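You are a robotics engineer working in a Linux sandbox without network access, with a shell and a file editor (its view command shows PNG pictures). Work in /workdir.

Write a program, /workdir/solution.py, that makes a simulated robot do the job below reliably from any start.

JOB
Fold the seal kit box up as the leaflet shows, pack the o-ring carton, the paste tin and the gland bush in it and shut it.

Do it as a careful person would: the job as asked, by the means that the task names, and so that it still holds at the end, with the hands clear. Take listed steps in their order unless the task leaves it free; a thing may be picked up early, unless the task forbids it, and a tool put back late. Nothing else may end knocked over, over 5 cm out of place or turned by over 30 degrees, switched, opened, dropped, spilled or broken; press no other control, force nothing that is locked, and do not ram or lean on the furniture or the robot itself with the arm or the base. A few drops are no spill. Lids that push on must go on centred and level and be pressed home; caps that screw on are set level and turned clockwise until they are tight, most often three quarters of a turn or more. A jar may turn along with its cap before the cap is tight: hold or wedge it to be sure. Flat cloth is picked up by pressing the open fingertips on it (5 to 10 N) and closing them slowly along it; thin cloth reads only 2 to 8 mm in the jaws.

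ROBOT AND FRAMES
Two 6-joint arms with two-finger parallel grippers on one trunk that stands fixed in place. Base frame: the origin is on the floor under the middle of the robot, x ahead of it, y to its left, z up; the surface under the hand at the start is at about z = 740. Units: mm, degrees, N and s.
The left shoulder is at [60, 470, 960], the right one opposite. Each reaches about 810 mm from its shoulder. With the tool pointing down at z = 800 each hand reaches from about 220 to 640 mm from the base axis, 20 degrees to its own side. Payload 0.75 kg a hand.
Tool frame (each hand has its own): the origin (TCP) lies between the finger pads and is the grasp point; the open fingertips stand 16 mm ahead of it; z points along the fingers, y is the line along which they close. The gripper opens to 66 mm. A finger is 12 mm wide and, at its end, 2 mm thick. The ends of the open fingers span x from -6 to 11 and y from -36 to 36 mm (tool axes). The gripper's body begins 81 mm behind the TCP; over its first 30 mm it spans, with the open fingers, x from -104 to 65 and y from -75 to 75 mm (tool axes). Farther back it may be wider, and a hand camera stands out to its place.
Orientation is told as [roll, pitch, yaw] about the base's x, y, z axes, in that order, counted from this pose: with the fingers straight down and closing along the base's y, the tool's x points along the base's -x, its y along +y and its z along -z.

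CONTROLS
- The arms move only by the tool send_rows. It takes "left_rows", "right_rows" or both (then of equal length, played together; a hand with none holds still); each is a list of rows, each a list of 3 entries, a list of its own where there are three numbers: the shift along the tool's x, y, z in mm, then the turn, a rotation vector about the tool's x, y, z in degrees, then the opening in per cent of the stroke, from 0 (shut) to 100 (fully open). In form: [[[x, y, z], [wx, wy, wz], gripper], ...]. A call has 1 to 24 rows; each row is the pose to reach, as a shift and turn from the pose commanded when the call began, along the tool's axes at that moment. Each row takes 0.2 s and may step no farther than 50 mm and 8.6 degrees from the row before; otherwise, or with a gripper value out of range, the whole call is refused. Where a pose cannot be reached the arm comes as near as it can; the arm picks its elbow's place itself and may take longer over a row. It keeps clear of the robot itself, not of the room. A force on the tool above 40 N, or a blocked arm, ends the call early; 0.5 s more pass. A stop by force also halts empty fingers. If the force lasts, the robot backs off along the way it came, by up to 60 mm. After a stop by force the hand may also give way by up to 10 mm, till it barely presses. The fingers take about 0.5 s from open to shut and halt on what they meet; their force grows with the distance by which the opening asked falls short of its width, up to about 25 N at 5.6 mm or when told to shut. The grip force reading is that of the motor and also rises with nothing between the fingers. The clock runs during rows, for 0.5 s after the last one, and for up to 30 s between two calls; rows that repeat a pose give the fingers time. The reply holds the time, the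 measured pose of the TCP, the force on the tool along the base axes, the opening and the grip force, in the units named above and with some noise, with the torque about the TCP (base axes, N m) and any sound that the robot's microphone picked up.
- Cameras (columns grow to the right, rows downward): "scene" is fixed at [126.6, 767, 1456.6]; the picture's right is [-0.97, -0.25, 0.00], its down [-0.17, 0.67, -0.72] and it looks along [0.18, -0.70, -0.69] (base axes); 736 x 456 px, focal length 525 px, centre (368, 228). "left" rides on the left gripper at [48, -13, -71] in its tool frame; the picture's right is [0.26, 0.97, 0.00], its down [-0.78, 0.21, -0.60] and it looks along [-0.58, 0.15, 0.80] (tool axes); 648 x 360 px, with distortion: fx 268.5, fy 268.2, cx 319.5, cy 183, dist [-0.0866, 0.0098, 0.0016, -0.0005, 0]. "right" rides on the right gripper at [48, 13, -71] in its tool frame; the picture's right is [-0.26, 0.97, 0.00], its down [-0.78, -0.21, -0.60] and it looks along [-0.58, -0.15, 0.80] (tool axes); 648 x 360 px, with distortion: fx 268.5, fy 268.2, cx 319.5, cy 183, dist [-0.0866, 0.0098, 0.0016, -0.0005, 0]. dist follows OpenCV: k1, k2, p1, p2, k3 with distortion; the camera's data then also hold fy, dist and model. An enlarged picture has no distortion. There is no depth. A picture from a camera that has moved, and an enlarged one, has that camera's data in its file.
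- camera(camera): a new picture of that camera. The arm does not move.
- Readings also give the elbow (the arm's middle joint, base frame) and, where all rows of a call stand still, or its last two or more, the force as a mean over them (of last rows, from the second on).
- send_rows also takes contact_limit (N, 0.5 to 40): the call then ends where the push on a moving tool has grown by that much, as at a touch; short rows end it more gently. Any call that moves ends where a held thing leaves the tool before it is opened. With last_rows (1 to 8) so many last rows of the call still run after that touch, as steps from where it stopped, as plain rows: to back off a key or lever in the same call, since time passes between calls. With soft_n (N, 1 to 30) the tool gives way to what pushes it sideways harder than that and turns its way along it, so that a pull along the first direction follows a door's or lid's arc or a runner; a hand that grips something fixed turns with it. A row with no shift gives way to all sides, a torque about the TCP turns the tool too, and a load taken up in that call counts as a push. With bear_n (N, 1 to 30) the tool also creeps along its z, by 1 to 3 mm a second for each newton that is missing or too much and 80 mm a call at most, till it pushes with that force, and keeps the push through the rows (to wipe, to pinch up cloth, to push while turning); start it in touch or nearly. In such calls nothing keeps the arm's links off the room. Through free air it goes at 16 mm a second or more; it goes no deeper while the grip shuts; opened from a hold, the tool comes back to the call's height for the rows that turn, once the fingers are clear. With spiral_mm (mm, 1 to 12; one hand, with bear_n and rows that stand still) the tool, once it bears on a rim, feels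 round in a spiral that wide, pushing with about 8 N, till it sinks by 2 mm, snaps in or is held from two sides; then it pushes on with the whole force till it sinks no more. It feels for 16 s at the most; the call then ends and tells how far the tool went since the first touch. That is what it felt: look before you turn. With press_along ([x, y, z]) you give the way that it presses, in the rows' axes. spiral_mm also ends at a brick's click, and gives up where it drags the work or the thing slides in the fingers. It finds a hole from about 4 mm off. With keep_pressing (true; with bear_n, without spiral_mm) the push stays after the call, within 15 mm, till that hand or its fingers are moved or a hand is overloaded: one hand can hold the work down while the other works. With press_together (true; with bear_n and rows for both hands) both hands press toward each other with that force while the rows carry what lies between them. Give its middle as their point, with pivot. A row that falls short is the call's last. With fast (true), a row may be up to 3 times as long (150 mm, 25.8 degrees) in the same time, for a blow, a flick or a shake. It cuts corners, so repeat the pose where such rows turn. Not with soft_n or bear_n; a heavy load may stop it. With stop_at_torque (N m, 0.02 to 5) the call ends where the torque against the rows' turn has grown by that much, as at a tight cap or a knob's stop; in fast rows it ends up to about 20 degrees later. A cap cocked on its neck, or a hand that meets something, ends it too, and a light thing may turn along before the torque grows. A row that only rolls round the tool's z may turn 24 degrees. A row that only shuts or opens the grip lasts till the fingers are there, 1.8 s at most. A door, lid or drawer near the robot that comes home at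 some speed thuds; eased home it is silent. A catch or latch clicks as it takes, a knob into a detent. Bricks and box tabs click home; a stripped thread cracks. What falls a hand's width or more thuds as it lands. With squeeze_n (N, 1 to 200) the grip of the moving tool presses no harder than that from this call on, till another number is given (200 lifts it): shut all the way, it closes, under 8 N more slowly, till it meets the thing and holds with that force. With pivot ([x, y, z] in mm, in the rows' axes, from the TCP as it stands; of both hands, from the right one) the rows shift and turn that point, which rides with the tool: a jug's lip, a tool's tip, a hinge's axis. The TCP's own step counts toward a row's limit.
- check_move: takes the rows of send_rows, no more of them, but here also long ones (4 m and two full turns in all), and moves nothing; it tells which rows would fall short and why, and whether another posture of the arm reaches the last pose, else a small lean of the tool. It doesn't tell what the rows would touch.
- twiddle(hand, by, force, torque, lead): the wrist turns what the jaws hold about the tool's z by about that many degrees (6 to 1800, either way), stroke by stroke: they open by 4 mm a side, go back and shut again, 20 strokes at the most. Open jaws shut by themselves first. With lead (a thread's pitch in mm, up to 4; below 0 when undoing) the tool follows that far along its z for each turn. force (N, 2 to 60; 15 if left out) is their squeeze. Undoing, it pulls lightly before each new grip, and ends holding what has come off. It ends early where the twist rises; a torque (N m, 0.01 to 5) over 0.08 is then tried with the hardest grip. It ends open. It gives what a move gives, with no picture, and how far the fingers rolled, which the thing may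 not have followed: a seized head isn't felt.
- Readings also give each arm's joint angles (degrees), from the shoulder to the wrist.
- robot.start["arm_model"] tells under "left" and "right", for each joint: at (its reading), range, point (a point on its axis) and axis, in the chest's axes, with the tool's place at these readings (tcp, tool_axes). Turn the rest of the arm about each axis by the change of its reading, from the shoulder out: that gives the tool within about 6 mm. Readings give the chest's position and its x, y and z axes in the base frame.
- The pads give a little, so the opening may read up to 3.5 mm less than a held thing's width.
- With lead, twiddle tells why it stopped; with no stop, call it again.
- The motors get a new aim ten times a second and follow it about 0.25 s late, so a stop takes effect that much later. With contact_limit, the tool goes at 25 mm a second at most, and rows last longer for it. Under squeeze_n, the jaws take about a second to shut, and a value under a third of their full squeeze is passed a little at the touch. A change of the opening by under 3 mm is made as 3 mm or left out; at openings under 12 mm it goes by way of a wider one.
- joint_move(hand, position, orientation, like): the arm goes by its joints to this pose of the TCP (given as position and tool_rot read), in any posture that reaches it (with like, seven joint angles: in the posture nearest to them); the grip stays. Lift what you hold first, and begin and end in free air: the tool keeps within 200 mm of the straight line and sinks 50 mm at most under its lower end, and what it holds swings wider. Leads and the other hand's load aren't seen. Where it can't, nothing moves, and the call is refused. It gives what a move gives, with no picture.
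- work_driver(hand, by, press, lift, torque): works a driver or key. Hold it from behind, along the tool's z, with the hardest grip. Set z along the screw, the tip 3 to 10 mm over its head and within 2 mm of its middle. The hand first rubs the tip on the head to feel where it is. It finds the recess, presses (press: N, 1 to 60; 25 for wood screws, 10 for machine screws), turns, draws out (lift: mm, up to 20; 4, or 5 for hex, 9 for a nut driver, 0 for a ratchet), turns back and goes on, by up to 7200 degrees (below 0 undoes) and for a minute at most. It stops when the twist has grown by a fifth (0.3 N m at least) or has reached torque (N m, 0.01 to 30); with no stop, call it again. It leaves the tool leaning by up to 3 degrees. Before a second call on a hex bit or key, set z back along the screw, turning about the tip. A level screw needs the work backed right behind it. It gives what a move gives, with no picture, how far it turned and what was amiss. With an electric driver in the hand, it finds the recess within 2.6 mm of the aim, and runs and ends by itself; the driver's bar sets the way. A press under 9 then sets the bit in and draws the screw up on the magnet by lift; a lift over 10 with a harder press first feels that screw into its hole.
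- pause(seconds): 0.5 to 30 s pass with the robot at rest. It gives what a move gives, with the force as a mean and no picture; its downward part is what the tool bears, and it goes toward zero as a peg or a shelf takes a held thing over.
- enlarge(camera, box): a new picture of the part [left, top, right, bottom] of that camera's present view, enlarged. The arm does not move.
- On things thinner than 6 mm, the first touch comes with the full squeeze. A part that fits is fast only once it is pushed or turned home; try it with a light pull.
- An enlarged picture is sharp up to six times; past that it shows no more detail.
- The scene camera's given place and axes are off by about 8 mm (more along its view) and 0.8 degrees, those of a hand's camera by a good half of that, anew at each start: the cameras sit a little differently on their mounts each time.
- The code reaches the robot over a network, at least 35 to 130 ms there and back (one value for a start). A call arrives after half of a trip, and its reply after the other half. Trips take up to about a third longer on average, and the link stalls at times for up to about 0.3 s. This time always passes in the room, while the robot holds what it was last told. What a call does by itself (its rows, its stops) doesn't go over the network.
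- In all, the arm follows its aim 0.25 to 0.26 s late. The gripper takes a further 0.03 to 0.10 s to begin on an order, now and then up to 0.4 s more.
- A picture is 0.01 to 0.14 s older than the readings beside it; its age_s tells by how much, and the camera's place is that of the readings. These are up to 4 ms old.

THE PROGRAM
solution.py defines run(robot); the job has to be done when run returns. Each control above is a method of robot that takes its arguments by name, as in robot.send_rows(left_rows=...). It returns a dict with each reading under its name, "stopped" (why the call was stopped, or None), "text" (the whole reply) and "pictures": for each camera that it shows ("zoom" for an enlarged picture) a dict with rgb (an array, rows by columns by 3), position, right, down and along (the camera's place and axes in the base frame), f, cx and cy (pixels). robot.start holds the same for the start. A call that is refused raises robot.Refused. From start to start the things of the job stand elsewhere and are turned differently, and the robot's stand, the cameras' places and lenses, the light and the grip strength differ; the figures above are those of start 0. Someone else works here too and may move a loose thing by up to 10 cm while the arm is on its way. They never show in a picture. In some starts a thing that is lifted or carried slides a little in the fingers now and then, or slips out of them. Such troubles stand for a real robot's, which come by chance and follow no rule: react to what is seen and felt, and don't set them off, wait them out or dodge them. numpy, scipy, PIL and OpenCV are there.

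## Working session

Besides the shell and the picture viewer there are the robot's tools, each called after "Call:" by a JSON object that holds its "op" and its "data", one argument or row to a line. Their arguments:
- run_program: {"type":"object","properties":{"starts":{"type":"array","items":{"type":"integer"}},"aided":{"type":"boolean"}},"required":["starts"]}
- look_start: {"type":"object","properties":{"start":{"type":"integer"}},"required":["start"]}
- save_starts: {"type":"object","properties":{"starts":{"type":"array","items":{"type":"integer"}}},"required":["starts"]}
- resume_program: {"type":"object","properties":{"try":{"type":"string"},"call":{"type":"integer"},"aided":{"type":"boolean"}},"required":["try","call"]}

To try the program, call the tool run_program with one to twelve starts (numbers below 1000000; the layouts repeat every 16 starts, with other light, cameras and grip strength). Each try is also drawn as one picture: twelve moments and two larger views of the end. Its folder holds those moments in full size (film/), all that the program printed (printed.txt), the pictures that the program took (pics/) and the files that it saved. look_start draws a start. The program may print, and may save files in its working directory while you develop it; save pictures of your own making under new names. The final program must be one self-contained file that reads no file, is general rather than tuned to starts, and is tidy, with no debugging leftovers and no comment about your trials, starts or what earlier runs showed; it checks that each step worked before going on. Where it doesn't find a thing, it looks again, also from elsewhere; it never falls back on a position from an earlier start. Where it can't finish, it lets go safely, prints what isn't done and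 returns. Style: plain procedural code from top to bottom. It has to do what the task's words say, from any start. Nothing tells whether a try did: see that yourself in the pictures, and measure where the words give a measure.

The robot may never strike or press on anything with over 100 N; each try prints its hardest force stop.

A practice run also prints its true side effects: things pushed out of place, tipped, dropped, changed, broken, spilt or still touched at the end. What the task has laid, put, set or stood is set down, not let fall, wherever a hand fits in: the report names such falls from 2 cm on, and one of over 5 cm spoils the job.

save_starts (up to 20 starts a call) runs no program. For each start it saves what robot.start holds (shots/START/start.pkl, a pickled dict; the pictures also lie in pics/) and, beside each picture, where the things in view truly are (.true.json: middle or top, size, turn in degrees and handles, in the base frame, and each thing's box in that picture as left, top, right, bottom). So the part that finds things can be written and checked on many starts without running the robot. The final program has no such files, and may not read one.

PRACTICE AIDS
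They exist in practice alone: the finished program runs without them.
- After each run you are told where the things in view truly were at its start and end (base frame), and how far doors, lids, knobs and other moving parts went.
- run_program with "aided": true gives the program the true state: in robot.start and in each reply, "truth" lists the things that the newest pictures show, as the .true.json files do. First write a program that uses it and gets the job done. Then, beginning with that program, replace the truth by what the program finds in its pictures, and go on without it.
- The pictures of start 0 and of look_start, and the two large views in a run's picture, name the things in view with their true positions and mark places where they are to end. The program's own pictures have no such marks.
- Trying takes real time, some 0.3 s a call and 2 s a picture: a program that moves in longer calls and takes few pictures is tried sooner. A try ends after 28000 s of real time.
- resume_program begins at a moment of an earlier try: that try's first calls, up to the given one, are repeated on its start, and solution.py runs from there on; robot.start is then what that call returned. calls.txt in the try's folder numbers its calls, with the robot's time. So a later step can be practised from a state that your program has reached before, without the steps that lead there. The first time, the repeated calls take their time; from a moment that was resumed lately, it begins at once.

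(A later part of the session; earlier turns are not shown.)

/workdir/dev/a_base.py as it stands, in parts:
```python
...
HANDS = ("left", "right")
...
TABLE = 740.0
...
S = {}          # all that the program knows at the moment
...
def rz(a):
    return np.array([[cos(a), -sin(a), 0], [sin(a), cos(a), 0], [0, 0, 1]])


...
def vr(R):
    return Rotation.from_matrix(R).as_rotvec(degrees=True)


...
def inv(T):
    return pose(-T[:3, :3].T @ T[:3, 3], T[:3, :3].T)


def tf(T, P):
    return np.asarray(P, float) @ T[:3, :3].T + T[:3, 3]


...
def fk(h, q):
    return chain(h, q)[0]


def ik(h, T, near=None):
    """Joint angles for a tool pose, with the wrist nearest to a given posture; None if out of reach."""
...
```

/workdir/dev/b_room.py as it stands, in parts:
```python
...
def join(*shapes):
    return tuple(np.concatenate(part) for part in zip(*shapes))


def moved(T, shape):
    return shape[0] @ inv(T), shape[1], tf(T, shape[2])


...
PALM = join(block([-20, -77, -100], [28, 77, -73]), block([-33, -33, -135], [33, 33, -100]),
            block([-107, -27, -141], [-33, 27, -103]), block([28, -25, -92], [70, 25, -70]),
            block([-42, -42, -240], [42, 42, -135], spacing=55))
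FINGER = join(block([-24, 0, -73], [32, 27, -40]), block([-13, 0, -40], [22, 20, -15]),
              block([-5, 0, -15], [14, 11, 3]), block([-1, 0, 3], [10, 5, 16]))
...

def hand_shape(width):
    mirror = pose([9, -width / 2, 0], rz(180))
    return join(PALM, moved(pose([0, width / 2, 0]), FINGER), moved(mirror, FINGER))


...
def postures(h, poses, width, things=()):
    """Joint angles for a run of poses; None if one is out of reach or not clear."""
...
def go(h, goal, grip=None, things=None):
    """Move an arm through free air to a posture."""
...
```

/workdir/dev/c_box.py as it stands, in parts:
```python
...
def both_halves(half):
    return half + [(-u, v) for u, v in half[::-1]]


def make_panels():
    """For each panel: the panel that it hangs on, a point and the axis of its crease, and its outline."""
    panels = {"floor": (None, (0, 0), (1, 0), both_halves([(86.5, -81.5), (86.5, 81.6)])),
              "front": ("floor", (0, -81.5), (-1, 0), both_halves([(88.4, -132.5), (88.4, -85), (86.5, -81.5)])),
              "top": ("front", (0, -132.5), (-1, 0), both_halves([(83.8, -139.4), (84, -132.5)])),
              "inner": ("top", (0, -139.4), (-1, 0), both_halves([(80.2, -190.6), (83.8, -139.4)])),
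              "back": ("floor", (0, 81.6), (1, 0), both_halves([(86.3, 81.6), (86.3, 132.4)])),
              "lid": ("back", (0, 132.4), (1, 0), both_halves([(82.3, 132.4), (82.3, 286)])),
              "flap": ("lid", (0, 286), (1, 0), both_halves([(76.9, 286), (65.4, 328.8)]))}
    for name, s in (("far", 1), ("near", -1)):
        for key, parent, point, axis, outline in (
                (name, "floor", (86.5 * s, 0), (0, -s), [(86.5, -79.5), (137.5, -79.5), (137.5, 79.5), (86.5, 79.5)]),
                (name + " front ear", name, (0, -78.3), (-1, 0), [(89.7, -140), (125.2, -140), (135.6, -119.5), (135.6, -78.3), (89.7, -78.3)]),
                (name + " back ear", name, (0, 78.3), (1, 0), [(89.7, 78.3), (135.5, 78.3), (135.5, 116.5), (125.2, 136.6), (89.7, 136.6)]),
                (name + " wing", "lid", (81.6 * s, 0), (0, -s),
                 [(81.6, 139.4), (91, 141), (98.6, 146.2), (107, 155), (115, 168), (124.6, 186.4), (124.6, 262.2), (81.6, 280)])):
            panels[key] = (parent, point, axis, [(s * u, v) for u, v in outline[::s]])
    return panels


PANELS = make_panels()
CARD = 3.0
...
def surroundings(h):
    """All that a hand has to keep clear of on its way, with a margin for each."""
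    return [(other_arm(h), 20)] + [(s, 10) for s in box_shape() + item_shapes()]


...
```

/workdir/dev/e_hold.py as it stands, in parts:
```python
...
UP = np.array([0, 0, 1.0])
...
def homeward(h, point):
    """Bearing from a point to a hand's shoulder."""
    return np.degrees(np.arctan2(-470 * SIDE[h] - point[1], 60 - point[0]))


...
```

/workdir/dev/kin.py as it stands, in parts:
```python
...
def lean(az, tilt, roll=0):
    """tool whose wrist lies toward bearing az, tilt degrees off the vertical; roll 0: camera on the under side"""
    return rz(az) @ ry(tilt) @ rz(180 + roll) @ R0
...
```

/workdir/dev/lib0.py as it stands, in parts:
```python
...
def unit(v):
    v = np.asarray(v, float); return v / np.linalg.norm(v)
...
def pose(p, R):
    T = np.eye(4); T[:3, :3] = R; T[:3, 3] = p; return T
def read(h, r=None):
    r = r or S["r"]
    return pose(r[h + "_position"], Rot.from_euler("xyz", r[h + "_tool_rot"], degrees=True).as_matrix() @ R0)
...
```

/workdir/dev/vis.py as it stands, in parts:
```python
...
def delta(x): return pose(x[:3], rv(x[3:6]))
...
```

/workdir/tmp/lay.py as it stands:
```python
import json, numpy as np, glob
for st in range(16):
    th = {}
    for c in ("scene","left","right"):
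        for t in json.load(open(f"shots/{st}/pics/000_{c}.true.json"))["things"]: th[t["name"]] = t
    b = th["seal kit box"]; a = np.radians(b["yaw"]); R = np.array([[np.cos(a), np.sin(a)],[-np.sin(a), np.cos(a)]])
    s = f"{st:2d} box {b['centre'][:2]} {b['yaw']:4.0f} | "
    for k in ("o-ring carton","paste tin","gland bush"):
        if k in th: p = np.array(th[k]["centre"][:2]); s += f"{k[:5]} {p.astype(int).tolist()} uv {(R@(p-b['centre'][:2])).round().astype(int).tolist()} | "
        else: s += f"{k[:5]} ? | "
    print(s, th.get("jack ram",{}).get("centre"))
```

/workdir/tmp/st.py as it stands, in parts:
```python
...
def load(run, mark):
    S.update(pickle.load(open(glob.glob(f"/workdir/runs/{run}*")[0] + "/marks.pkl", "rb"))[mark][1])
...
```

View /workdir/tmp/scenes0.png

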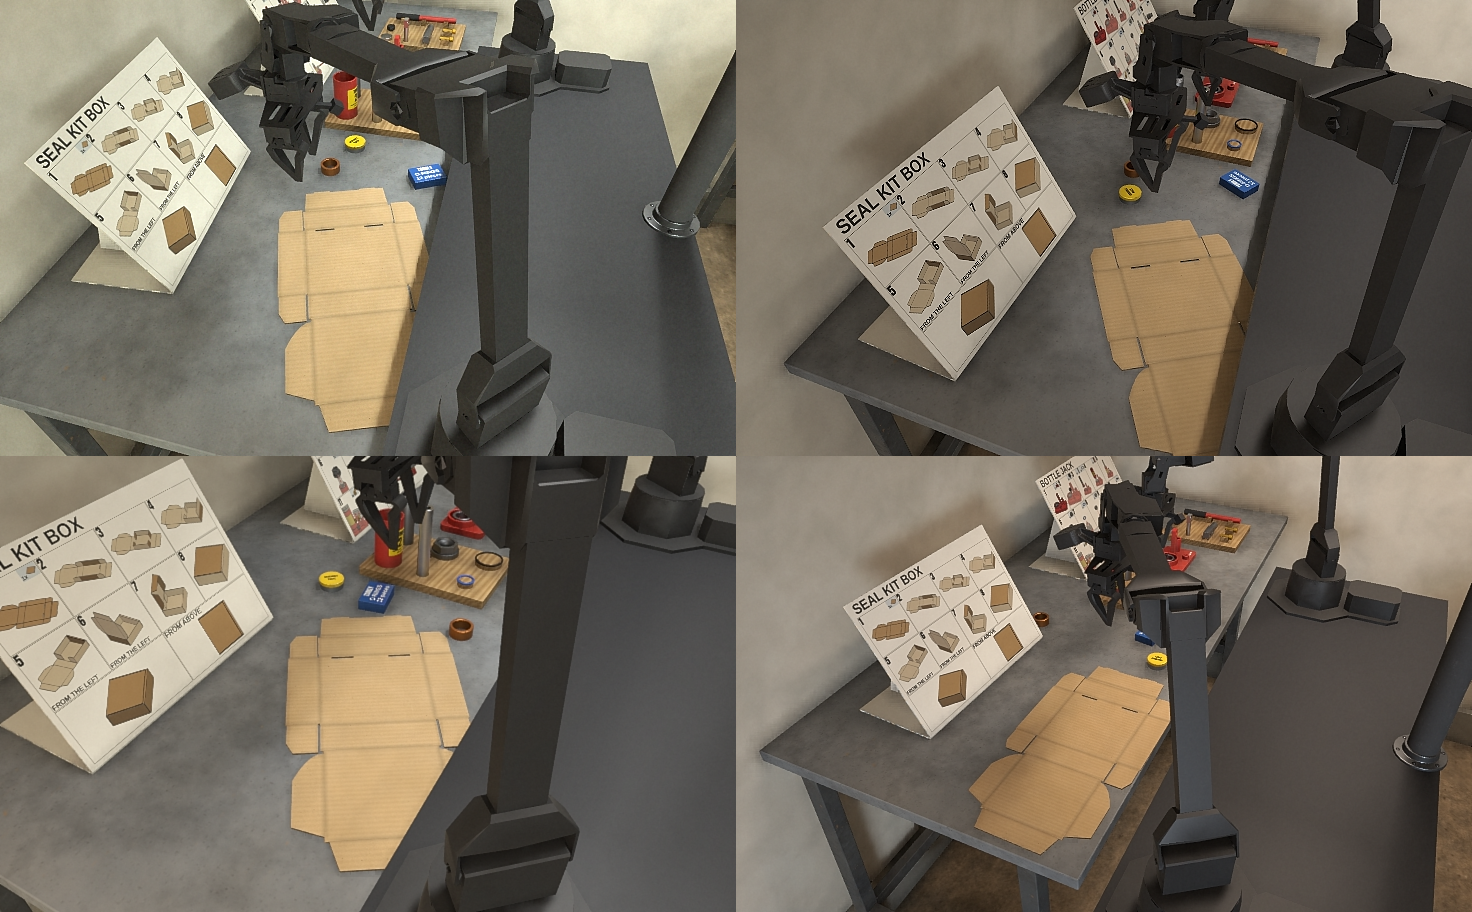

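```bash
cd /workdir; ls runs | head -20; tail -n 30 runs/005_start12/solution.py; cat tmp/top2.py; python3 tmp/lay.py; python3 - <<'E'
import pickle,json
d=pickle.load(open('shots/12/start.pkl','rb'))
print(d.keys()); print({k:v for k,v in d['pictures']['left'].items() if k!='rgb'})
for st in range(16):
    d=pickle.load(open(f'shots/{st}/start.pkl','rb')); print(st,d['left_position'],d['right_position'],d['pictures']['left']['rgb'].shape, round(d['pictures']['left']['f']))
E
```

```text
002_start5
003_start11
004_start11
005_start12
005_start8
006_start12
006_start8
007_start12
007_start8
008_start12
009_start11
010_start12
011_start12
012_start12
013_start12
014_start12
015_start12
016_start12
017_start12
018_start12
def cam_in_tool(h):
    s = SIDE[h]
    return pose([48, 13 * s, -71], Rot.from_matrix(np.column_stack([[-0.26 * s, 0.97, 0], [-0.78, -0.21 * s, -0.6], [-0.58, -0.15 * s, 0.8]])).as_matrix())
def run(robot):
    init(robot)
    box = [t for t in robot.start["truth"] if t["name"] == "seal kit box"][0]
    c = np.array(box["centre"]); rng = np.random.default_rng(int(c[0]))
    log = [robot.start]
    for h in HANDS:
        o = "right" if h == "left" else "left"
        jgo(h, fk(h, np.array([30, 0, 70, 0, 90, 30.])))
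        jgo(o, fk(o, np.array([0, -10, 80, 0, 90, 0.])))
        n = 0
        while n < 24:
            p = c + [rng.uniform(-70, 50), rng.uniform(-100, 100), rng.uniform(90, 190)]
            T = pose(p, lean(rng.uniform(-180, 180), rng.uniform(5, 50), rng.uniform(-180, 180)))
            q = ik(h, T)
            if q is None or q[4] < 15 or q[4] > 120 or abs(q[3]) > 80 or abs(q[5]) > 165 or q[2] < 25 or q[1] > 66: continue
            C = T @ cam_in_tool(h); d = C[:3, :3] @ [0, -0.2, 1]
            hit = C[:3, 3] + d * (740 - C[2, 3]) / d[2]
            if d[2] > -0.7 or np.linalg.norm(hit - c) > 80: continue
            qa = joints(h)
            path = [fk(h, qa + (q - qa) * s) for s in np.linspace(0, 1, 10)]
            pts = np.array([[(P @ [x, y, z, 1])[:3] for x, y, z in ((0, 0, 16), (-104, 75, -81), (-104, -75, -81), (65, 75, -81), (65, -75, -81), (-104, 0, -140))] for P in path]).reshape(-1, 3)
            if pts[:, 2].min() < 790 or (pts[:, 0] - 0.3 * (pts[:, 2] - 740)).max() > 520 or ((pts[:, 0] < 200) & (pts[:, 2] < 870)).any() or pts[:, 1].min() < -230: continue
            jgo(h, T); m = S["r"]
            r = robot.camera(camera=h); r["move"] = m; r["hand"] = h; r["cmd"] = S["cmd"][h]; log.append(r); n += 1
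            show(h); 
    print(r["text"], r.keys())
    pickle.dump(log, open("log.pkl", "wb"))
import pickle, json, numpy as np, cv2
out = []
for st in range(16):
    pic = pickle.load(open(f"shots/{st}/start.pkl","rb"))["pictures"]["scene"]
    s = 2.6; xs, ys = np.arange(950, 80, -s), np.arange(680, -480, -s)
    X, Y = np.meshgrid(xs, ys, indexing="ij"); d = np.stack([X, Y, 0*X+740], -1) - pic["position"]
    z = d @ pic["along"]; u = pic["f"]*(d@pic["right"])/z+pic["cx"]; v = pic["f"]*(d@pic["down"])/z+pic["cy"]
    im = cv2.remap(np.ascontiguousarray(pic["rgb"]), u.astype("f4"), v.astype("f4"), cv2.INTER_LINEAR)
    for x in (500, 600, 700): cv2.line(im, (0, int((950-x)/s)), (12, int((950-x)/s)), (255,0,0), 1)
    for y in (400, 200, 0, -200): cv2.line(im, (int((680-y)/s), im.shape[0]-12), (int((680-y)/s), im.shape[0]), (255,0,0), 1)
    cv2.putText(im, str(st), (16, 16), 0, 0.6, (0,255,0), 2); out.append(im)
cv2.imwrite("tmp/a.png", np.vstack([np.hstack(out[i:i+4]) for i in range(0,16,4)])[..., ::-1])
 0 box [321.0, 128.0]   21 | o-rin [228, -128] uv [-179, -206] | paste [409, -207] uv [-38, -344] | gland [439, -111] uv [25, -265] |  [382.0, -307.0, 820.0]
 1 box [305.0, 217.0]   31 | o-rin [258, -134] uv [-221, -277] | paste [469, -13] uv [22, -282] | gland [492, -104] uv [-5, -371] |  [382.0, -257.0, 820.0]
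 2 box [367.0, 116.0]   32 | o-rin [477, -101] uv [-22, -242] | paste [578, -107] uv [61, -301] | gland [300, -82] uv [-162, -132] |  [432.0, -207.0, 820.0]
 3 box [387.0, 79.0]   -1 | o-rin [402, -280] uv [21, -359] | paste [345, -177] uv [-38, -257] | gland [680, -222] uv [298, -296] |  [482.0, -407.0, 820.0]
 4 box [290.0, 115.0]   13 | o-rin [437, -105] uv [94, -247] | paste [241, -223] uv [-124, -318] | gland [380, -261] uv [3, -387] |  [382.0, -357.0, 820.0]
 5 box [399.0, 102.0]   16 | o-rin [274, -108] uv [-178, -167] | paste [496, -179] uv [16, -297] | gland [637, -136] uv [163, -294] |  [432.0, -307.0, 820.0]
 6 box [297.0, 114.0]   22 | o-rin [232, -237] uv [-192, -301] | paste [366, -128] uv [-27, -250] | gland [326, -233] uv [-103, -333] |  [382.0, -357.0, 820.0]
 7 box [370.0, 237.0]   -4 | o-rin [361, -25] uv [9, -262] | paste [570, -27] uv [218, -249] | gland [451, -92] uv [104, -323] |  [482.0, -207.0, 820.0]
 8 box [327.0, 69.0]   11 | o-rin [529, -208] uv [145, -310] | paste [356, -185] uv [-20, -255] | gland [249, -192] uv [-126, -241] |  [382.0, -307.0, 820.0]
 9 box [432.0, 154.0]   -6 | o-rin [434, -125] uv [31, -277] | paste [294, -25] uv [-119, -192] | gland [618, -99] uv [211, -232] |  [432.0, -257.0, 820.0]
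10 box [325.0, 134.0]   11 | o-rin [391, -115] uv [17, -257] | paste [417, -201] uv [26, -346] | gland [538, -41] uv [176, -212] |  [432.0, -307.0, 820.0]
11 box [429.0, 153.0]    0 | o-rin [336, -106] uv [-93, -259] | paste [562, -99] uv [133, -252] | gland [432, -113] uv [3, -266] |  [432.0, -307.0, 820.0]
12 box [312.0, 55.0]   -3 | o-rin [492, -113] uv [189, -158] | paste [343, -240] uv [46, -293] | gland [261, -166] uv [-39, -223] |  [432.0, -407.0, 820.0]
13 box [353.0, 116.0]   35 | o-rin [440, -203] uv [-112, -311] | paste [565, -158] uv [17, -346] | gland [251, -144] uv [-233, -154] |  [432.0, -307.0, 820.0]
14 box [400.0, 202.0]   26 | o-rin [377, -64] uv [-137, -229] | paste [477, -72] uv [-51, -280] | gland [516, 11] uv [21, -223] |  [432.0, -207.0, 820.0]
15 box [354.0, 189.0]  -17 | o-rin [281, -55] uv [2, -255] | paste [442, -172] uv [190, -319] | gland [302, -160] uv [52, -349] |  [382.0, -307.0, 820.0]
dict_keys(['stopped', 'text', 't', 'left_position', 'left_tool_rot', 'left_contact_force', 'left_torque', 'left_width', 'left_gripper_force', 'left_joint angles', 'left_elbow', 'right_position', 'right_tool_rot', 'right_contact_force', 'right_torque', 'right_width', 'right_gripper_force', 'right_joint angles', 'right_elbow', 'chest position', 'chest axes', 'pictures', 'arm_model'])
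{'position': array([ 235.1,   45.1, 1119.4]), 'right': array([-0.2543,  0.9668,  0.0225]), 'down': array([0.7832, 0.1922, 0.5913]), 'along': array([ 0.5674,  0.168 , -0.8061]), 'f': 268.5, 'cx': 319.5, 'cy': 183.0, 'fy': 268.2, 'dist': array([-0.0866,  0.0098,  0.0016, -0.0005,  0.    ]), 'model': 'radial', 'age_s': 0.02}
0 [375.3, 182.7, 991.9] [362.1, -207.7, 1054.6] (360, 648, 3) 268
1 [355.0, 220.4, 1003.3] [342.3, -81.3, 983.7] (360, 648, 3) 268
2 [317.9, 155.8, 1049.9] [322.3, -144.1, 1022.3] (360, 648, 3) 268
3 [343.0, 83.7, 1031.9] [392.0, -256.1, 992.5] (360, 648, 3) 268
4 [340.4, 92.2, 977.3] [372.9, -186.3, 967.5] (360, 648, 3) 268
5 [336.2, 109.1, 999.6] [385.8, -157.2, 981.6] (360, 648, 3) 268
6 [334.1, 115.6, 1019.9] [340.1, -243.9, 1060.6] (360, 648, 3) 268
7 [353.3, 223.2, 1012.7] [335.1, -108.3, 979.9] (360, 648, 3) 268
8 [347.7, 57.3, 998.8] [367.5, -254.8, 1016.8] (360, 648, 3) 268
9 [332.0, 120.9, 1042.5] [338.1, -98.8, 1003.4] (360, 648, 3) 268
10 [312.4, 166.5, 1048.1] [317.0, -155.9, 1051.6] (360, 648, 3) 268
11 [366.1, 201.7, 1025.5] [377.5, -177.7, 968.2] (360, 648, 3) 268
12 [282.6, 60.3, 1049.0] [361.0, -209.7, 1007.4] (360, 648, 3) 268
13 [263.3, 122.6, 1066.3] [354.9, -219.8, 1034.2] (360, 648, 3) 268
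14 [347.4, 233.3, 1047.1] [343.0, -80.0, 998.4] (360, 648, 3) 268
15 [365.7, 201.2, 979.1] [329.0, -128.1, 993.1] (360, 648, 3) 268
```

```bash
cd /workdir; python3 - <<'E'
import cv2,numpy as np
ims=[cv2.resize(cv2.imread(f'shots/{s}/pics/000_left.png'),(432,240),interpolation=cv2.INTER_AREA) for s in range(16)]
cv2.imwrite('tmp/a.png',np.vstack([np.hstack(ims[i:i+4]) for i in range(0,16,4)]))
ims=[cv2.resize(cv2.imread(f'shots/{s}/pics/000_right.png'),(432,240),interpolation=cv2.INTER_AREA) for s in range(16)]
cv2.imwrite('tmp/b.png',np.vstack([np.hstack(ims[i:i+4]) for i in range(0,16,4)]))
E
```

```text
(no output)
```

View /workdir/tmp/a.png

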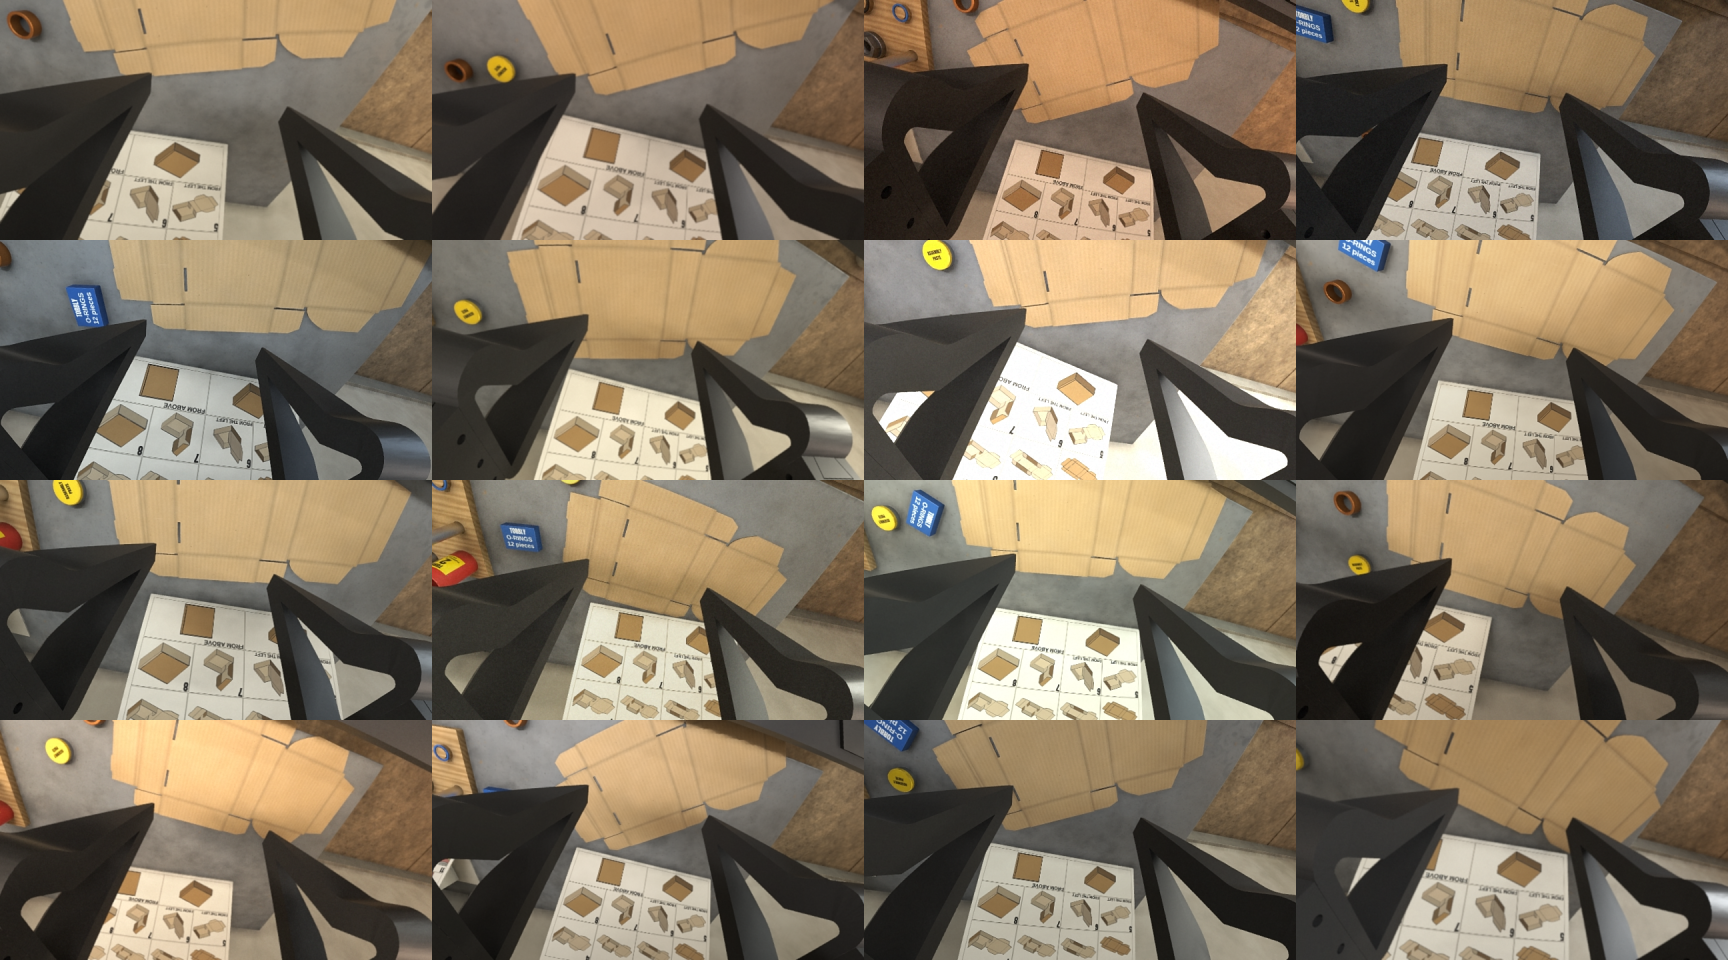

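View /workdir/tmp/b.png

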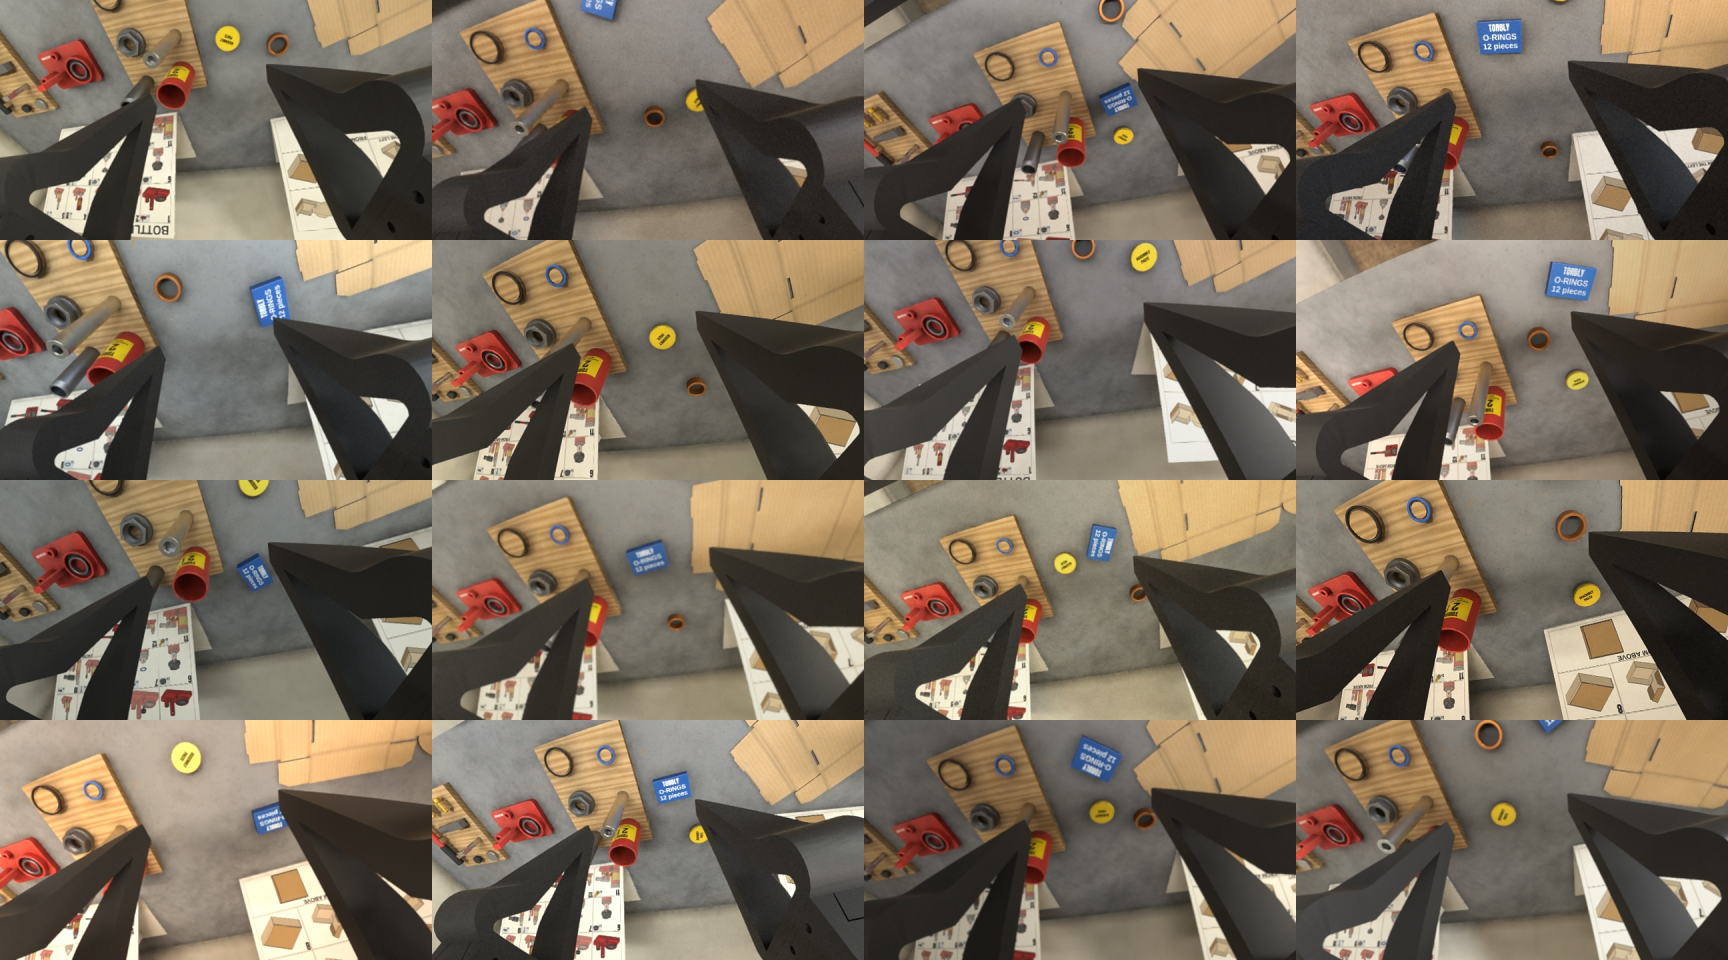

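```bash
cd /workdir; python3 - <<'E'
import json, numpy as np
for st in range(16):
    th = {}
    for c in ("scene","left","right"):
        for t in json.load(open(f"shots/{st}/pics/000_{c}.true.json"))["things"]: th[t["name"]] = t
    L=th.get("seal kit box leaflet"); print(st, {k:v for k,v in L.items() if k not in("name","box")} if L else None)
    if st in (0,7):
        r=np.array(th["oil tank"]["centre"])
        for k,t in th.items():
            if "seal kit" not in k and "centre" in t: print("    ",k,(np.array(t["centre"])-r)[:2],t.get("size"),t.get("foot_top_z"),t.get("yaw"))
        print([ (k,{a:b for a,b in t.items() if a not in ('name','box')}) for k,t in th.items() if "centre" not in t])
E
```

```text
0 None
     o-ring carton [-234.  189.] [70.0, 50.0, 20.0] [740.0, 760.0] -150.0
     paste tin [-53. 110.] [48.0, 46.0, 19.0] [740.0, 759.0] -119.0
     gland bush [-23. 206.] [42.0, 42.0, 20.0] [740.0, 760.0] 134.0
     jack ram [-80.  10.] [24.0, 24.0, 149.0] [746.0, 895.0] -90.0
     oil tank [0. 0.] [56.0, 56.0, 100.0] [758.0, 858.0] -90.0
     wiper ring [-168.    8.] [35.0, 35.0, 6.0] [766.0, 772.0] -90.0
[('seal kit box inside', {'top': [320.0, 130.0, 743.0], 'size': [146.0, 126.0], 'yaw': 21.0})]
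1 None
2 None
3 None
4 None
5 None
6 None
7 None
     o-ring carton [-201.  192.] [70.0, 50.0, 20.0] [740.0, 760.0] 69.0
     paste tin [  8. 190.] [48.0, 46.0, 19.0] [740.0, 759.0] -74.0
     gland bush [-111.  125.] [42.0, 42.0, 20.0] [740.0, 760.0] -108.0
     jack ram [-80.  10.] [24.0, 24.0, 149.0] [746.0, 895.0] -90.0
     wiper ring [-168.    8.] [35.0, 35.0, 6.0] [766.0, 772.0] -90.0
     tank o-ring [-180.  -87.] [58.0, 58.0, 6.0] [766.0, 772.0] -90.0
     oil tank [0. 0.] [56.0, 56.0, 100.0] [758.0, 858.0] -90.0
[('seal kit box inside', {'top': [370.0, 238.0, 743.0], 'size': [146.0, 126.0], 'yaw': -4.0})]
8 None
9 None
10 None
11 None
12 None
13 None
14 None
15 None
```

```bash
cd /workdir; cp -r dev tmp/dev_backup_1; python3 - <<'E'
s=open('dev/c_box.py').read()
s=s.replace('both_halves([(80.2, -190.6), (83.8, -139.4)])','both_halves([(29.5, -190.6), (33, -193.7), (63, -193.7), (66, -190.6), (80.2, -190.6), (83.8, -139.4)])')
open('dev/c_box.py','w').write(s)
E
cat > dev/d_see.py <<'E'


# ---------------------------------------------------------------- pictures

def take_picture(h):
    """A picture from a hand's camera, with the joint readings at which it was taken."""
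    return as_view(h, S["robot"].camera(camera=h)["pictures"][h])


def given_pose(picture):
    U, _, Vt = np.linalg.svd(np.column_stack([picture["right"], picture["down"], picture["along"]]))
    return pose(picture["position"], U @ Vt)


def as_view(h, picture):
    view = dict(picture, hand=h, q=ik(h, given_pose(picture) @ inv(S[h]["seat"]), S[h]["q"]))
    hidden = np.zeros(view["rgb"].shape[:2], np.uint8)
    for finger in fingers(S[h]["width"]):
        outline = project(view, delta(S[h]["mount"]) @ S[h]["seat"], finger[2]).clip(-9999, 9999)
        cv2.fillConvexPoly(hidden, cv2.convexHull(outline.astype(np.int32)), 1)
    view["free"] = hidden == 0
    return view


def camera_pose(view):
    arm = S[view["hand"]]
    return fk(view["hand"], view["q"] + arm["offset"]) @ delta(arm["mount"]) @ arm["seat"]


def project(view, camera, points):
    """Pixels at which a camera with the view's lens sees points."""
    P = tf(inv(camera), points)
    x, y = (P[..., i] / np.maximum(P[..., 2], 1.0) for i in (0, 1))
    k1, k2, p1, p2 = view.get("dist", np.zeros(4))[:4]
    r2 = np.minimum(x * x + y * y, 4)
    g = 1 + k1 * r2 + k2 * r2 * r2
    return np.stack([view["f"] * (x * g + 2 * p1 * x * y + p2 * (r2 + 2 * x * x)) + view["cx"] - 0.5,
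                     view.get("fy", view["f"]) * (y * g + 2 * p2 * x * y + p1 * (r2 + 2 * y * y)) + view["cy"] - 0.5], -1)


def sample(image, pixels):
    """An image's values at pixels; zero outside it."""
    flat = pixels.reshape(-1, pixels.shape[-2], 2).astype(np.float32)
    return cv2.remap(image.astype(np.float32), flat, None, cv2.INTER_LINEAR).reshape(pixels.shape[:-1] + image.shape[2:])


def balanced(view):
    """The picture's colours with the bench made a neutral grey of 1."""
    rgb = cv2.GaussianBlur(view["rgb"].astype(np.float32), (0, 0), 0.7) + 4
    pixels = rgb[view["free"]][::7]
    grey = pixels[pixels[:, 2] > 0.72 * pixels[:, 0]]
    return rgb / np.median(grey if len(grey) > 200 else pixels, 0)


def brownness(view):
    """Near 1 on card, near 0 on the bench."""
    rgb = balanced(view)
    warm = (rgb[..., 0] - rgb[..., 2]) / (rgb[..., 0] + 0.1)
    return np.clip(warm / 0.35, 0, 1)


def viewing_pose(h, point, distance, R):
    """Tool pose at which the free part of the hand's picture shows a point."""
    seat = S[h]["seat"]
    return pose(point - R @ tf(seat, distance * unit([0, -0.28, 1])), R)


def view_from(h, point, distance, ways):
    """Take a hand to the first free one of some poses from which its camera sees a point."""
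    for swing, tilt, roll in ways:
        qs = postures(h, [viewing_pose(h, point, distance, lean(homeward(h, point) + swing, tilt, roll))], 66, surroundings(h))
        if qs:
            go(h, qs[0], 100)
            return True
    return False


# ---------------------------------------------------------------- the flat blank, and the arms' errors

def rim_points(step):
    """Points along the panels' outlines: the panel, the point, the outward normal, and how far off the next panel lies."""
    found = []
    outlines = {k: np.array(p[3], np.float32) for k, p in PANELS.items()}
    for key, outline in outlines.items():
        for a, b in zip(outline, np.roll(outline, -1, 0)):
            n = int(np.linalg.norm(b - a) / step)
            out = unit([b[1] - a[1], a[0] - b[0]])
            for p in a + (b - a) * (np.arange(n)[:, None] + 0.5) / max(n, 1):
                off = [d for d in (0.6, 2, 4, 6) if any(cv2.pointPolygonTest(o, (p + d * out).tolist(), False) > 0 for o in outlines.values())]
                found.append((key, [*p, CARD], [*out, 0], min(off, default=99)))
    return [np.array(column) for column in zip(*found)]


RIM = rim_points(4.0)


def match_blank(view):
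    """The blank's rough pose: where its outline best covers the brown in a picture laid flat on the bench."""
    cell, low = 6.0, np.array([-200.0, -400.0])
    ground = np.dstack([*np.meshgrid(low[0] + cell * np.arange(190), low[1] + cell * np.arange(190)), np.full((190, 190), TABLE)])
    brown = sample((brownness(view) - 0.5) * view["free"], project(view, camera_pose(view), ground))
    brown *= tf(inv(camera_pose(view)), ground)[..., 2] > 50
    best = []
    for yaw in range(-60, 61, 3):
        shape = np.zeros((125, 125), np.float32)
        for panel in PANELS.values():
            cv2.fillPoly(shape, [np.round((np.array(panel[3]) @ rz(yaw)[:2, :2].T / cell + 62) * 8).astype(np.int32)], 1, shift=3)
        scores = cv2.matchTemplate(brown, 2 * shape - cv2.dilate(shape, np.ones((9, 9))), cv2.TM_CCORR)
        _, score, _, at = cv2.minMaxLoc(scores)
        best.append((score, pose([*(low + (np.array(at) + 62) * cell), TABLE], rz(yaw))))
    return max(best, key=lambda b: b[0])[1]


def fit_blank(view, blank):
    """The camera's pose over the flat blank, from the blank's outline; how well each part of that is known; the share that fits."""
    points, normals = RIM[1][RIM[3] > 6], RIM[2][RIM[3] > 6]
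    brown, start, x = brownness(view), inv(blank) @ camera_pose(view), np.zeros(6)
    middle = start @ pose([0, 0, 200])

    def camera(x):
        return middle @ delta(x) @ inv(middle) @ start

    for reach in (30, 20, 12, 8, 5, 3, 3):
        p = project(view, camera(x), points)
        n = (project(view, camera(x), points + np.cross(UP, normals)) - p) @ [[0, 1], [-1, 0]]
        n /= np.linalg.norm(n, axis=1)[:, None] + 1e-9
        shifts = np.arange(-reach - 1, reach + 1.1, 0.5)
        lines = p[:, None] + n[:, None] * shifts[:, None]
        profile, free = sample(brown, lines), sample(view["free"], lines) > 0.99
        drop = (profile[:, :-4] - profile[:, 4:]) * free[:, :-4] * free[:, 4:]
        shift, strength = best_shift(drop, shifts[2:-2], reach)
        seen = free[:, len(shifts) // 2]
        good = seen & (strength > 0.15)
        targets = (p + n * shift[:, None])[good]
        x, weight, miss = refine(lambda y: ((project(view, camera(y), points[good]) - targets) * n[good]).sum(1),
                                 x, np.repeat([20.0, 6.0], 3), max(0.4, reach / 5))
    return camera(x) @ pose([0, 0, 200]), weight, (np.abs(miss) < 1).sum() / max(seen.sum(), 60)


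def best_shift(strengths, shifts, reach):
    """For each line across an edge: where it is strongest, near ones preferred, and how strong."""
    j = (strengths * np.exp(-0.5 * (shifts / reach) ** 2)).argmax(1).clip(1, len(shifts) - 2)
    a, b, c = (strengths[np.arange(len(j)), j + k] for k in (-1, 0, 1))
    return shifts[j] + (shifts[1] - shifts[0]) * np.clip(0.5 * (a - c) / np.minimum(a - 2 * b + c, -1e-6), -1, 1), b


def refine(misses, x, spread, scatter, rounds=3):
    """Least squares that pays little heed to outliers; x is taken to lie within its spread of zero."""
    for _ in range(rounds):
        miss = misses(x)
        J = np.column_stack([(misses(x + e) - miss) / 0.01 for e in 0.01 * np.eye(len(x))])
        w = 0.25 / (scatter ** 2 + miss ** 2)
        weight = J.T @ (J * w[:, None]) + np.diag(spread ** -2.0)
        x = x - np.linalg.solve(weight, J.T @ (miss * w) + x / spread ** 2)
    return x, weight, misses(x)


def solve_errors(fits, blank):
    """The errors of the joints' readings and of the cameras' mounts, and the blank's pose, that explain the pictures best."""
    roots = [np.linalg.cholesky(np.linalg.inv(np.linalg.inv(w) + np.diag(np.repeat([0.3, 0.08], 3) ** 2))).T for _, _, w in fits]

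    def misses(x):
        for i, h in enumerate(HANDS):
            S[h].update(offset=x[12 * i:12 * i + 6], mount=x[12 * i + 6:12 * i + 12])
        S["box"] = blank @ pose([*x[24:26], 0], rz(x[26]))
        errors = [inv(S["box"] @ seen) @ camera_pose(view) @ pose([0, 0, 200]) for view, seen, _ in fits]
        return np.concatenate([root @ np.r_[E[:3, 3], vr(E[:3, :3])] for root, E in zip(roots, errors)])

    x, spread = np.zeros(27), np.r_[np.tile(np.repeat([3.0, 3.0, 6.0, 0.5], 3), 2), 100, 100, 30]
    for scatter in (30.0, 5.0, 1.5):
        x, _, miss = refine(lambda y: misses(y) / 0.5, x, spread, scatter / 0.5) if False else refine(misses, x, spread * scatter ** 0 , scatter)
    for h in HANDS:
        S[h]["aim"] = S[h]["aim"]
    return np.abs(miss).reshape(-1, 6).max(1)
E
python3 - <<'E'
s=open('/workdir/dev/b_room.py').read()
s=s.replace('''def hand_shape(width):
    mirror = pose([9, -width / 2, 0], rz(180))
    return join(PALM, moved(pose([0, width / 2, 0]), FINGER), moved(mirror, FINGER))
''','''def fingers(width):
    return moved(pose([0, width / 2, 0]), FINGER), moved(pose([9, -width / 2, 0], rz(180)), FINGER)


def hand_shape(width):
    return join(PALM, *fingers(width))
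''')
open('/workdir/dev/b_room.py','w').write(s)
E
```

```text
(no output)
```

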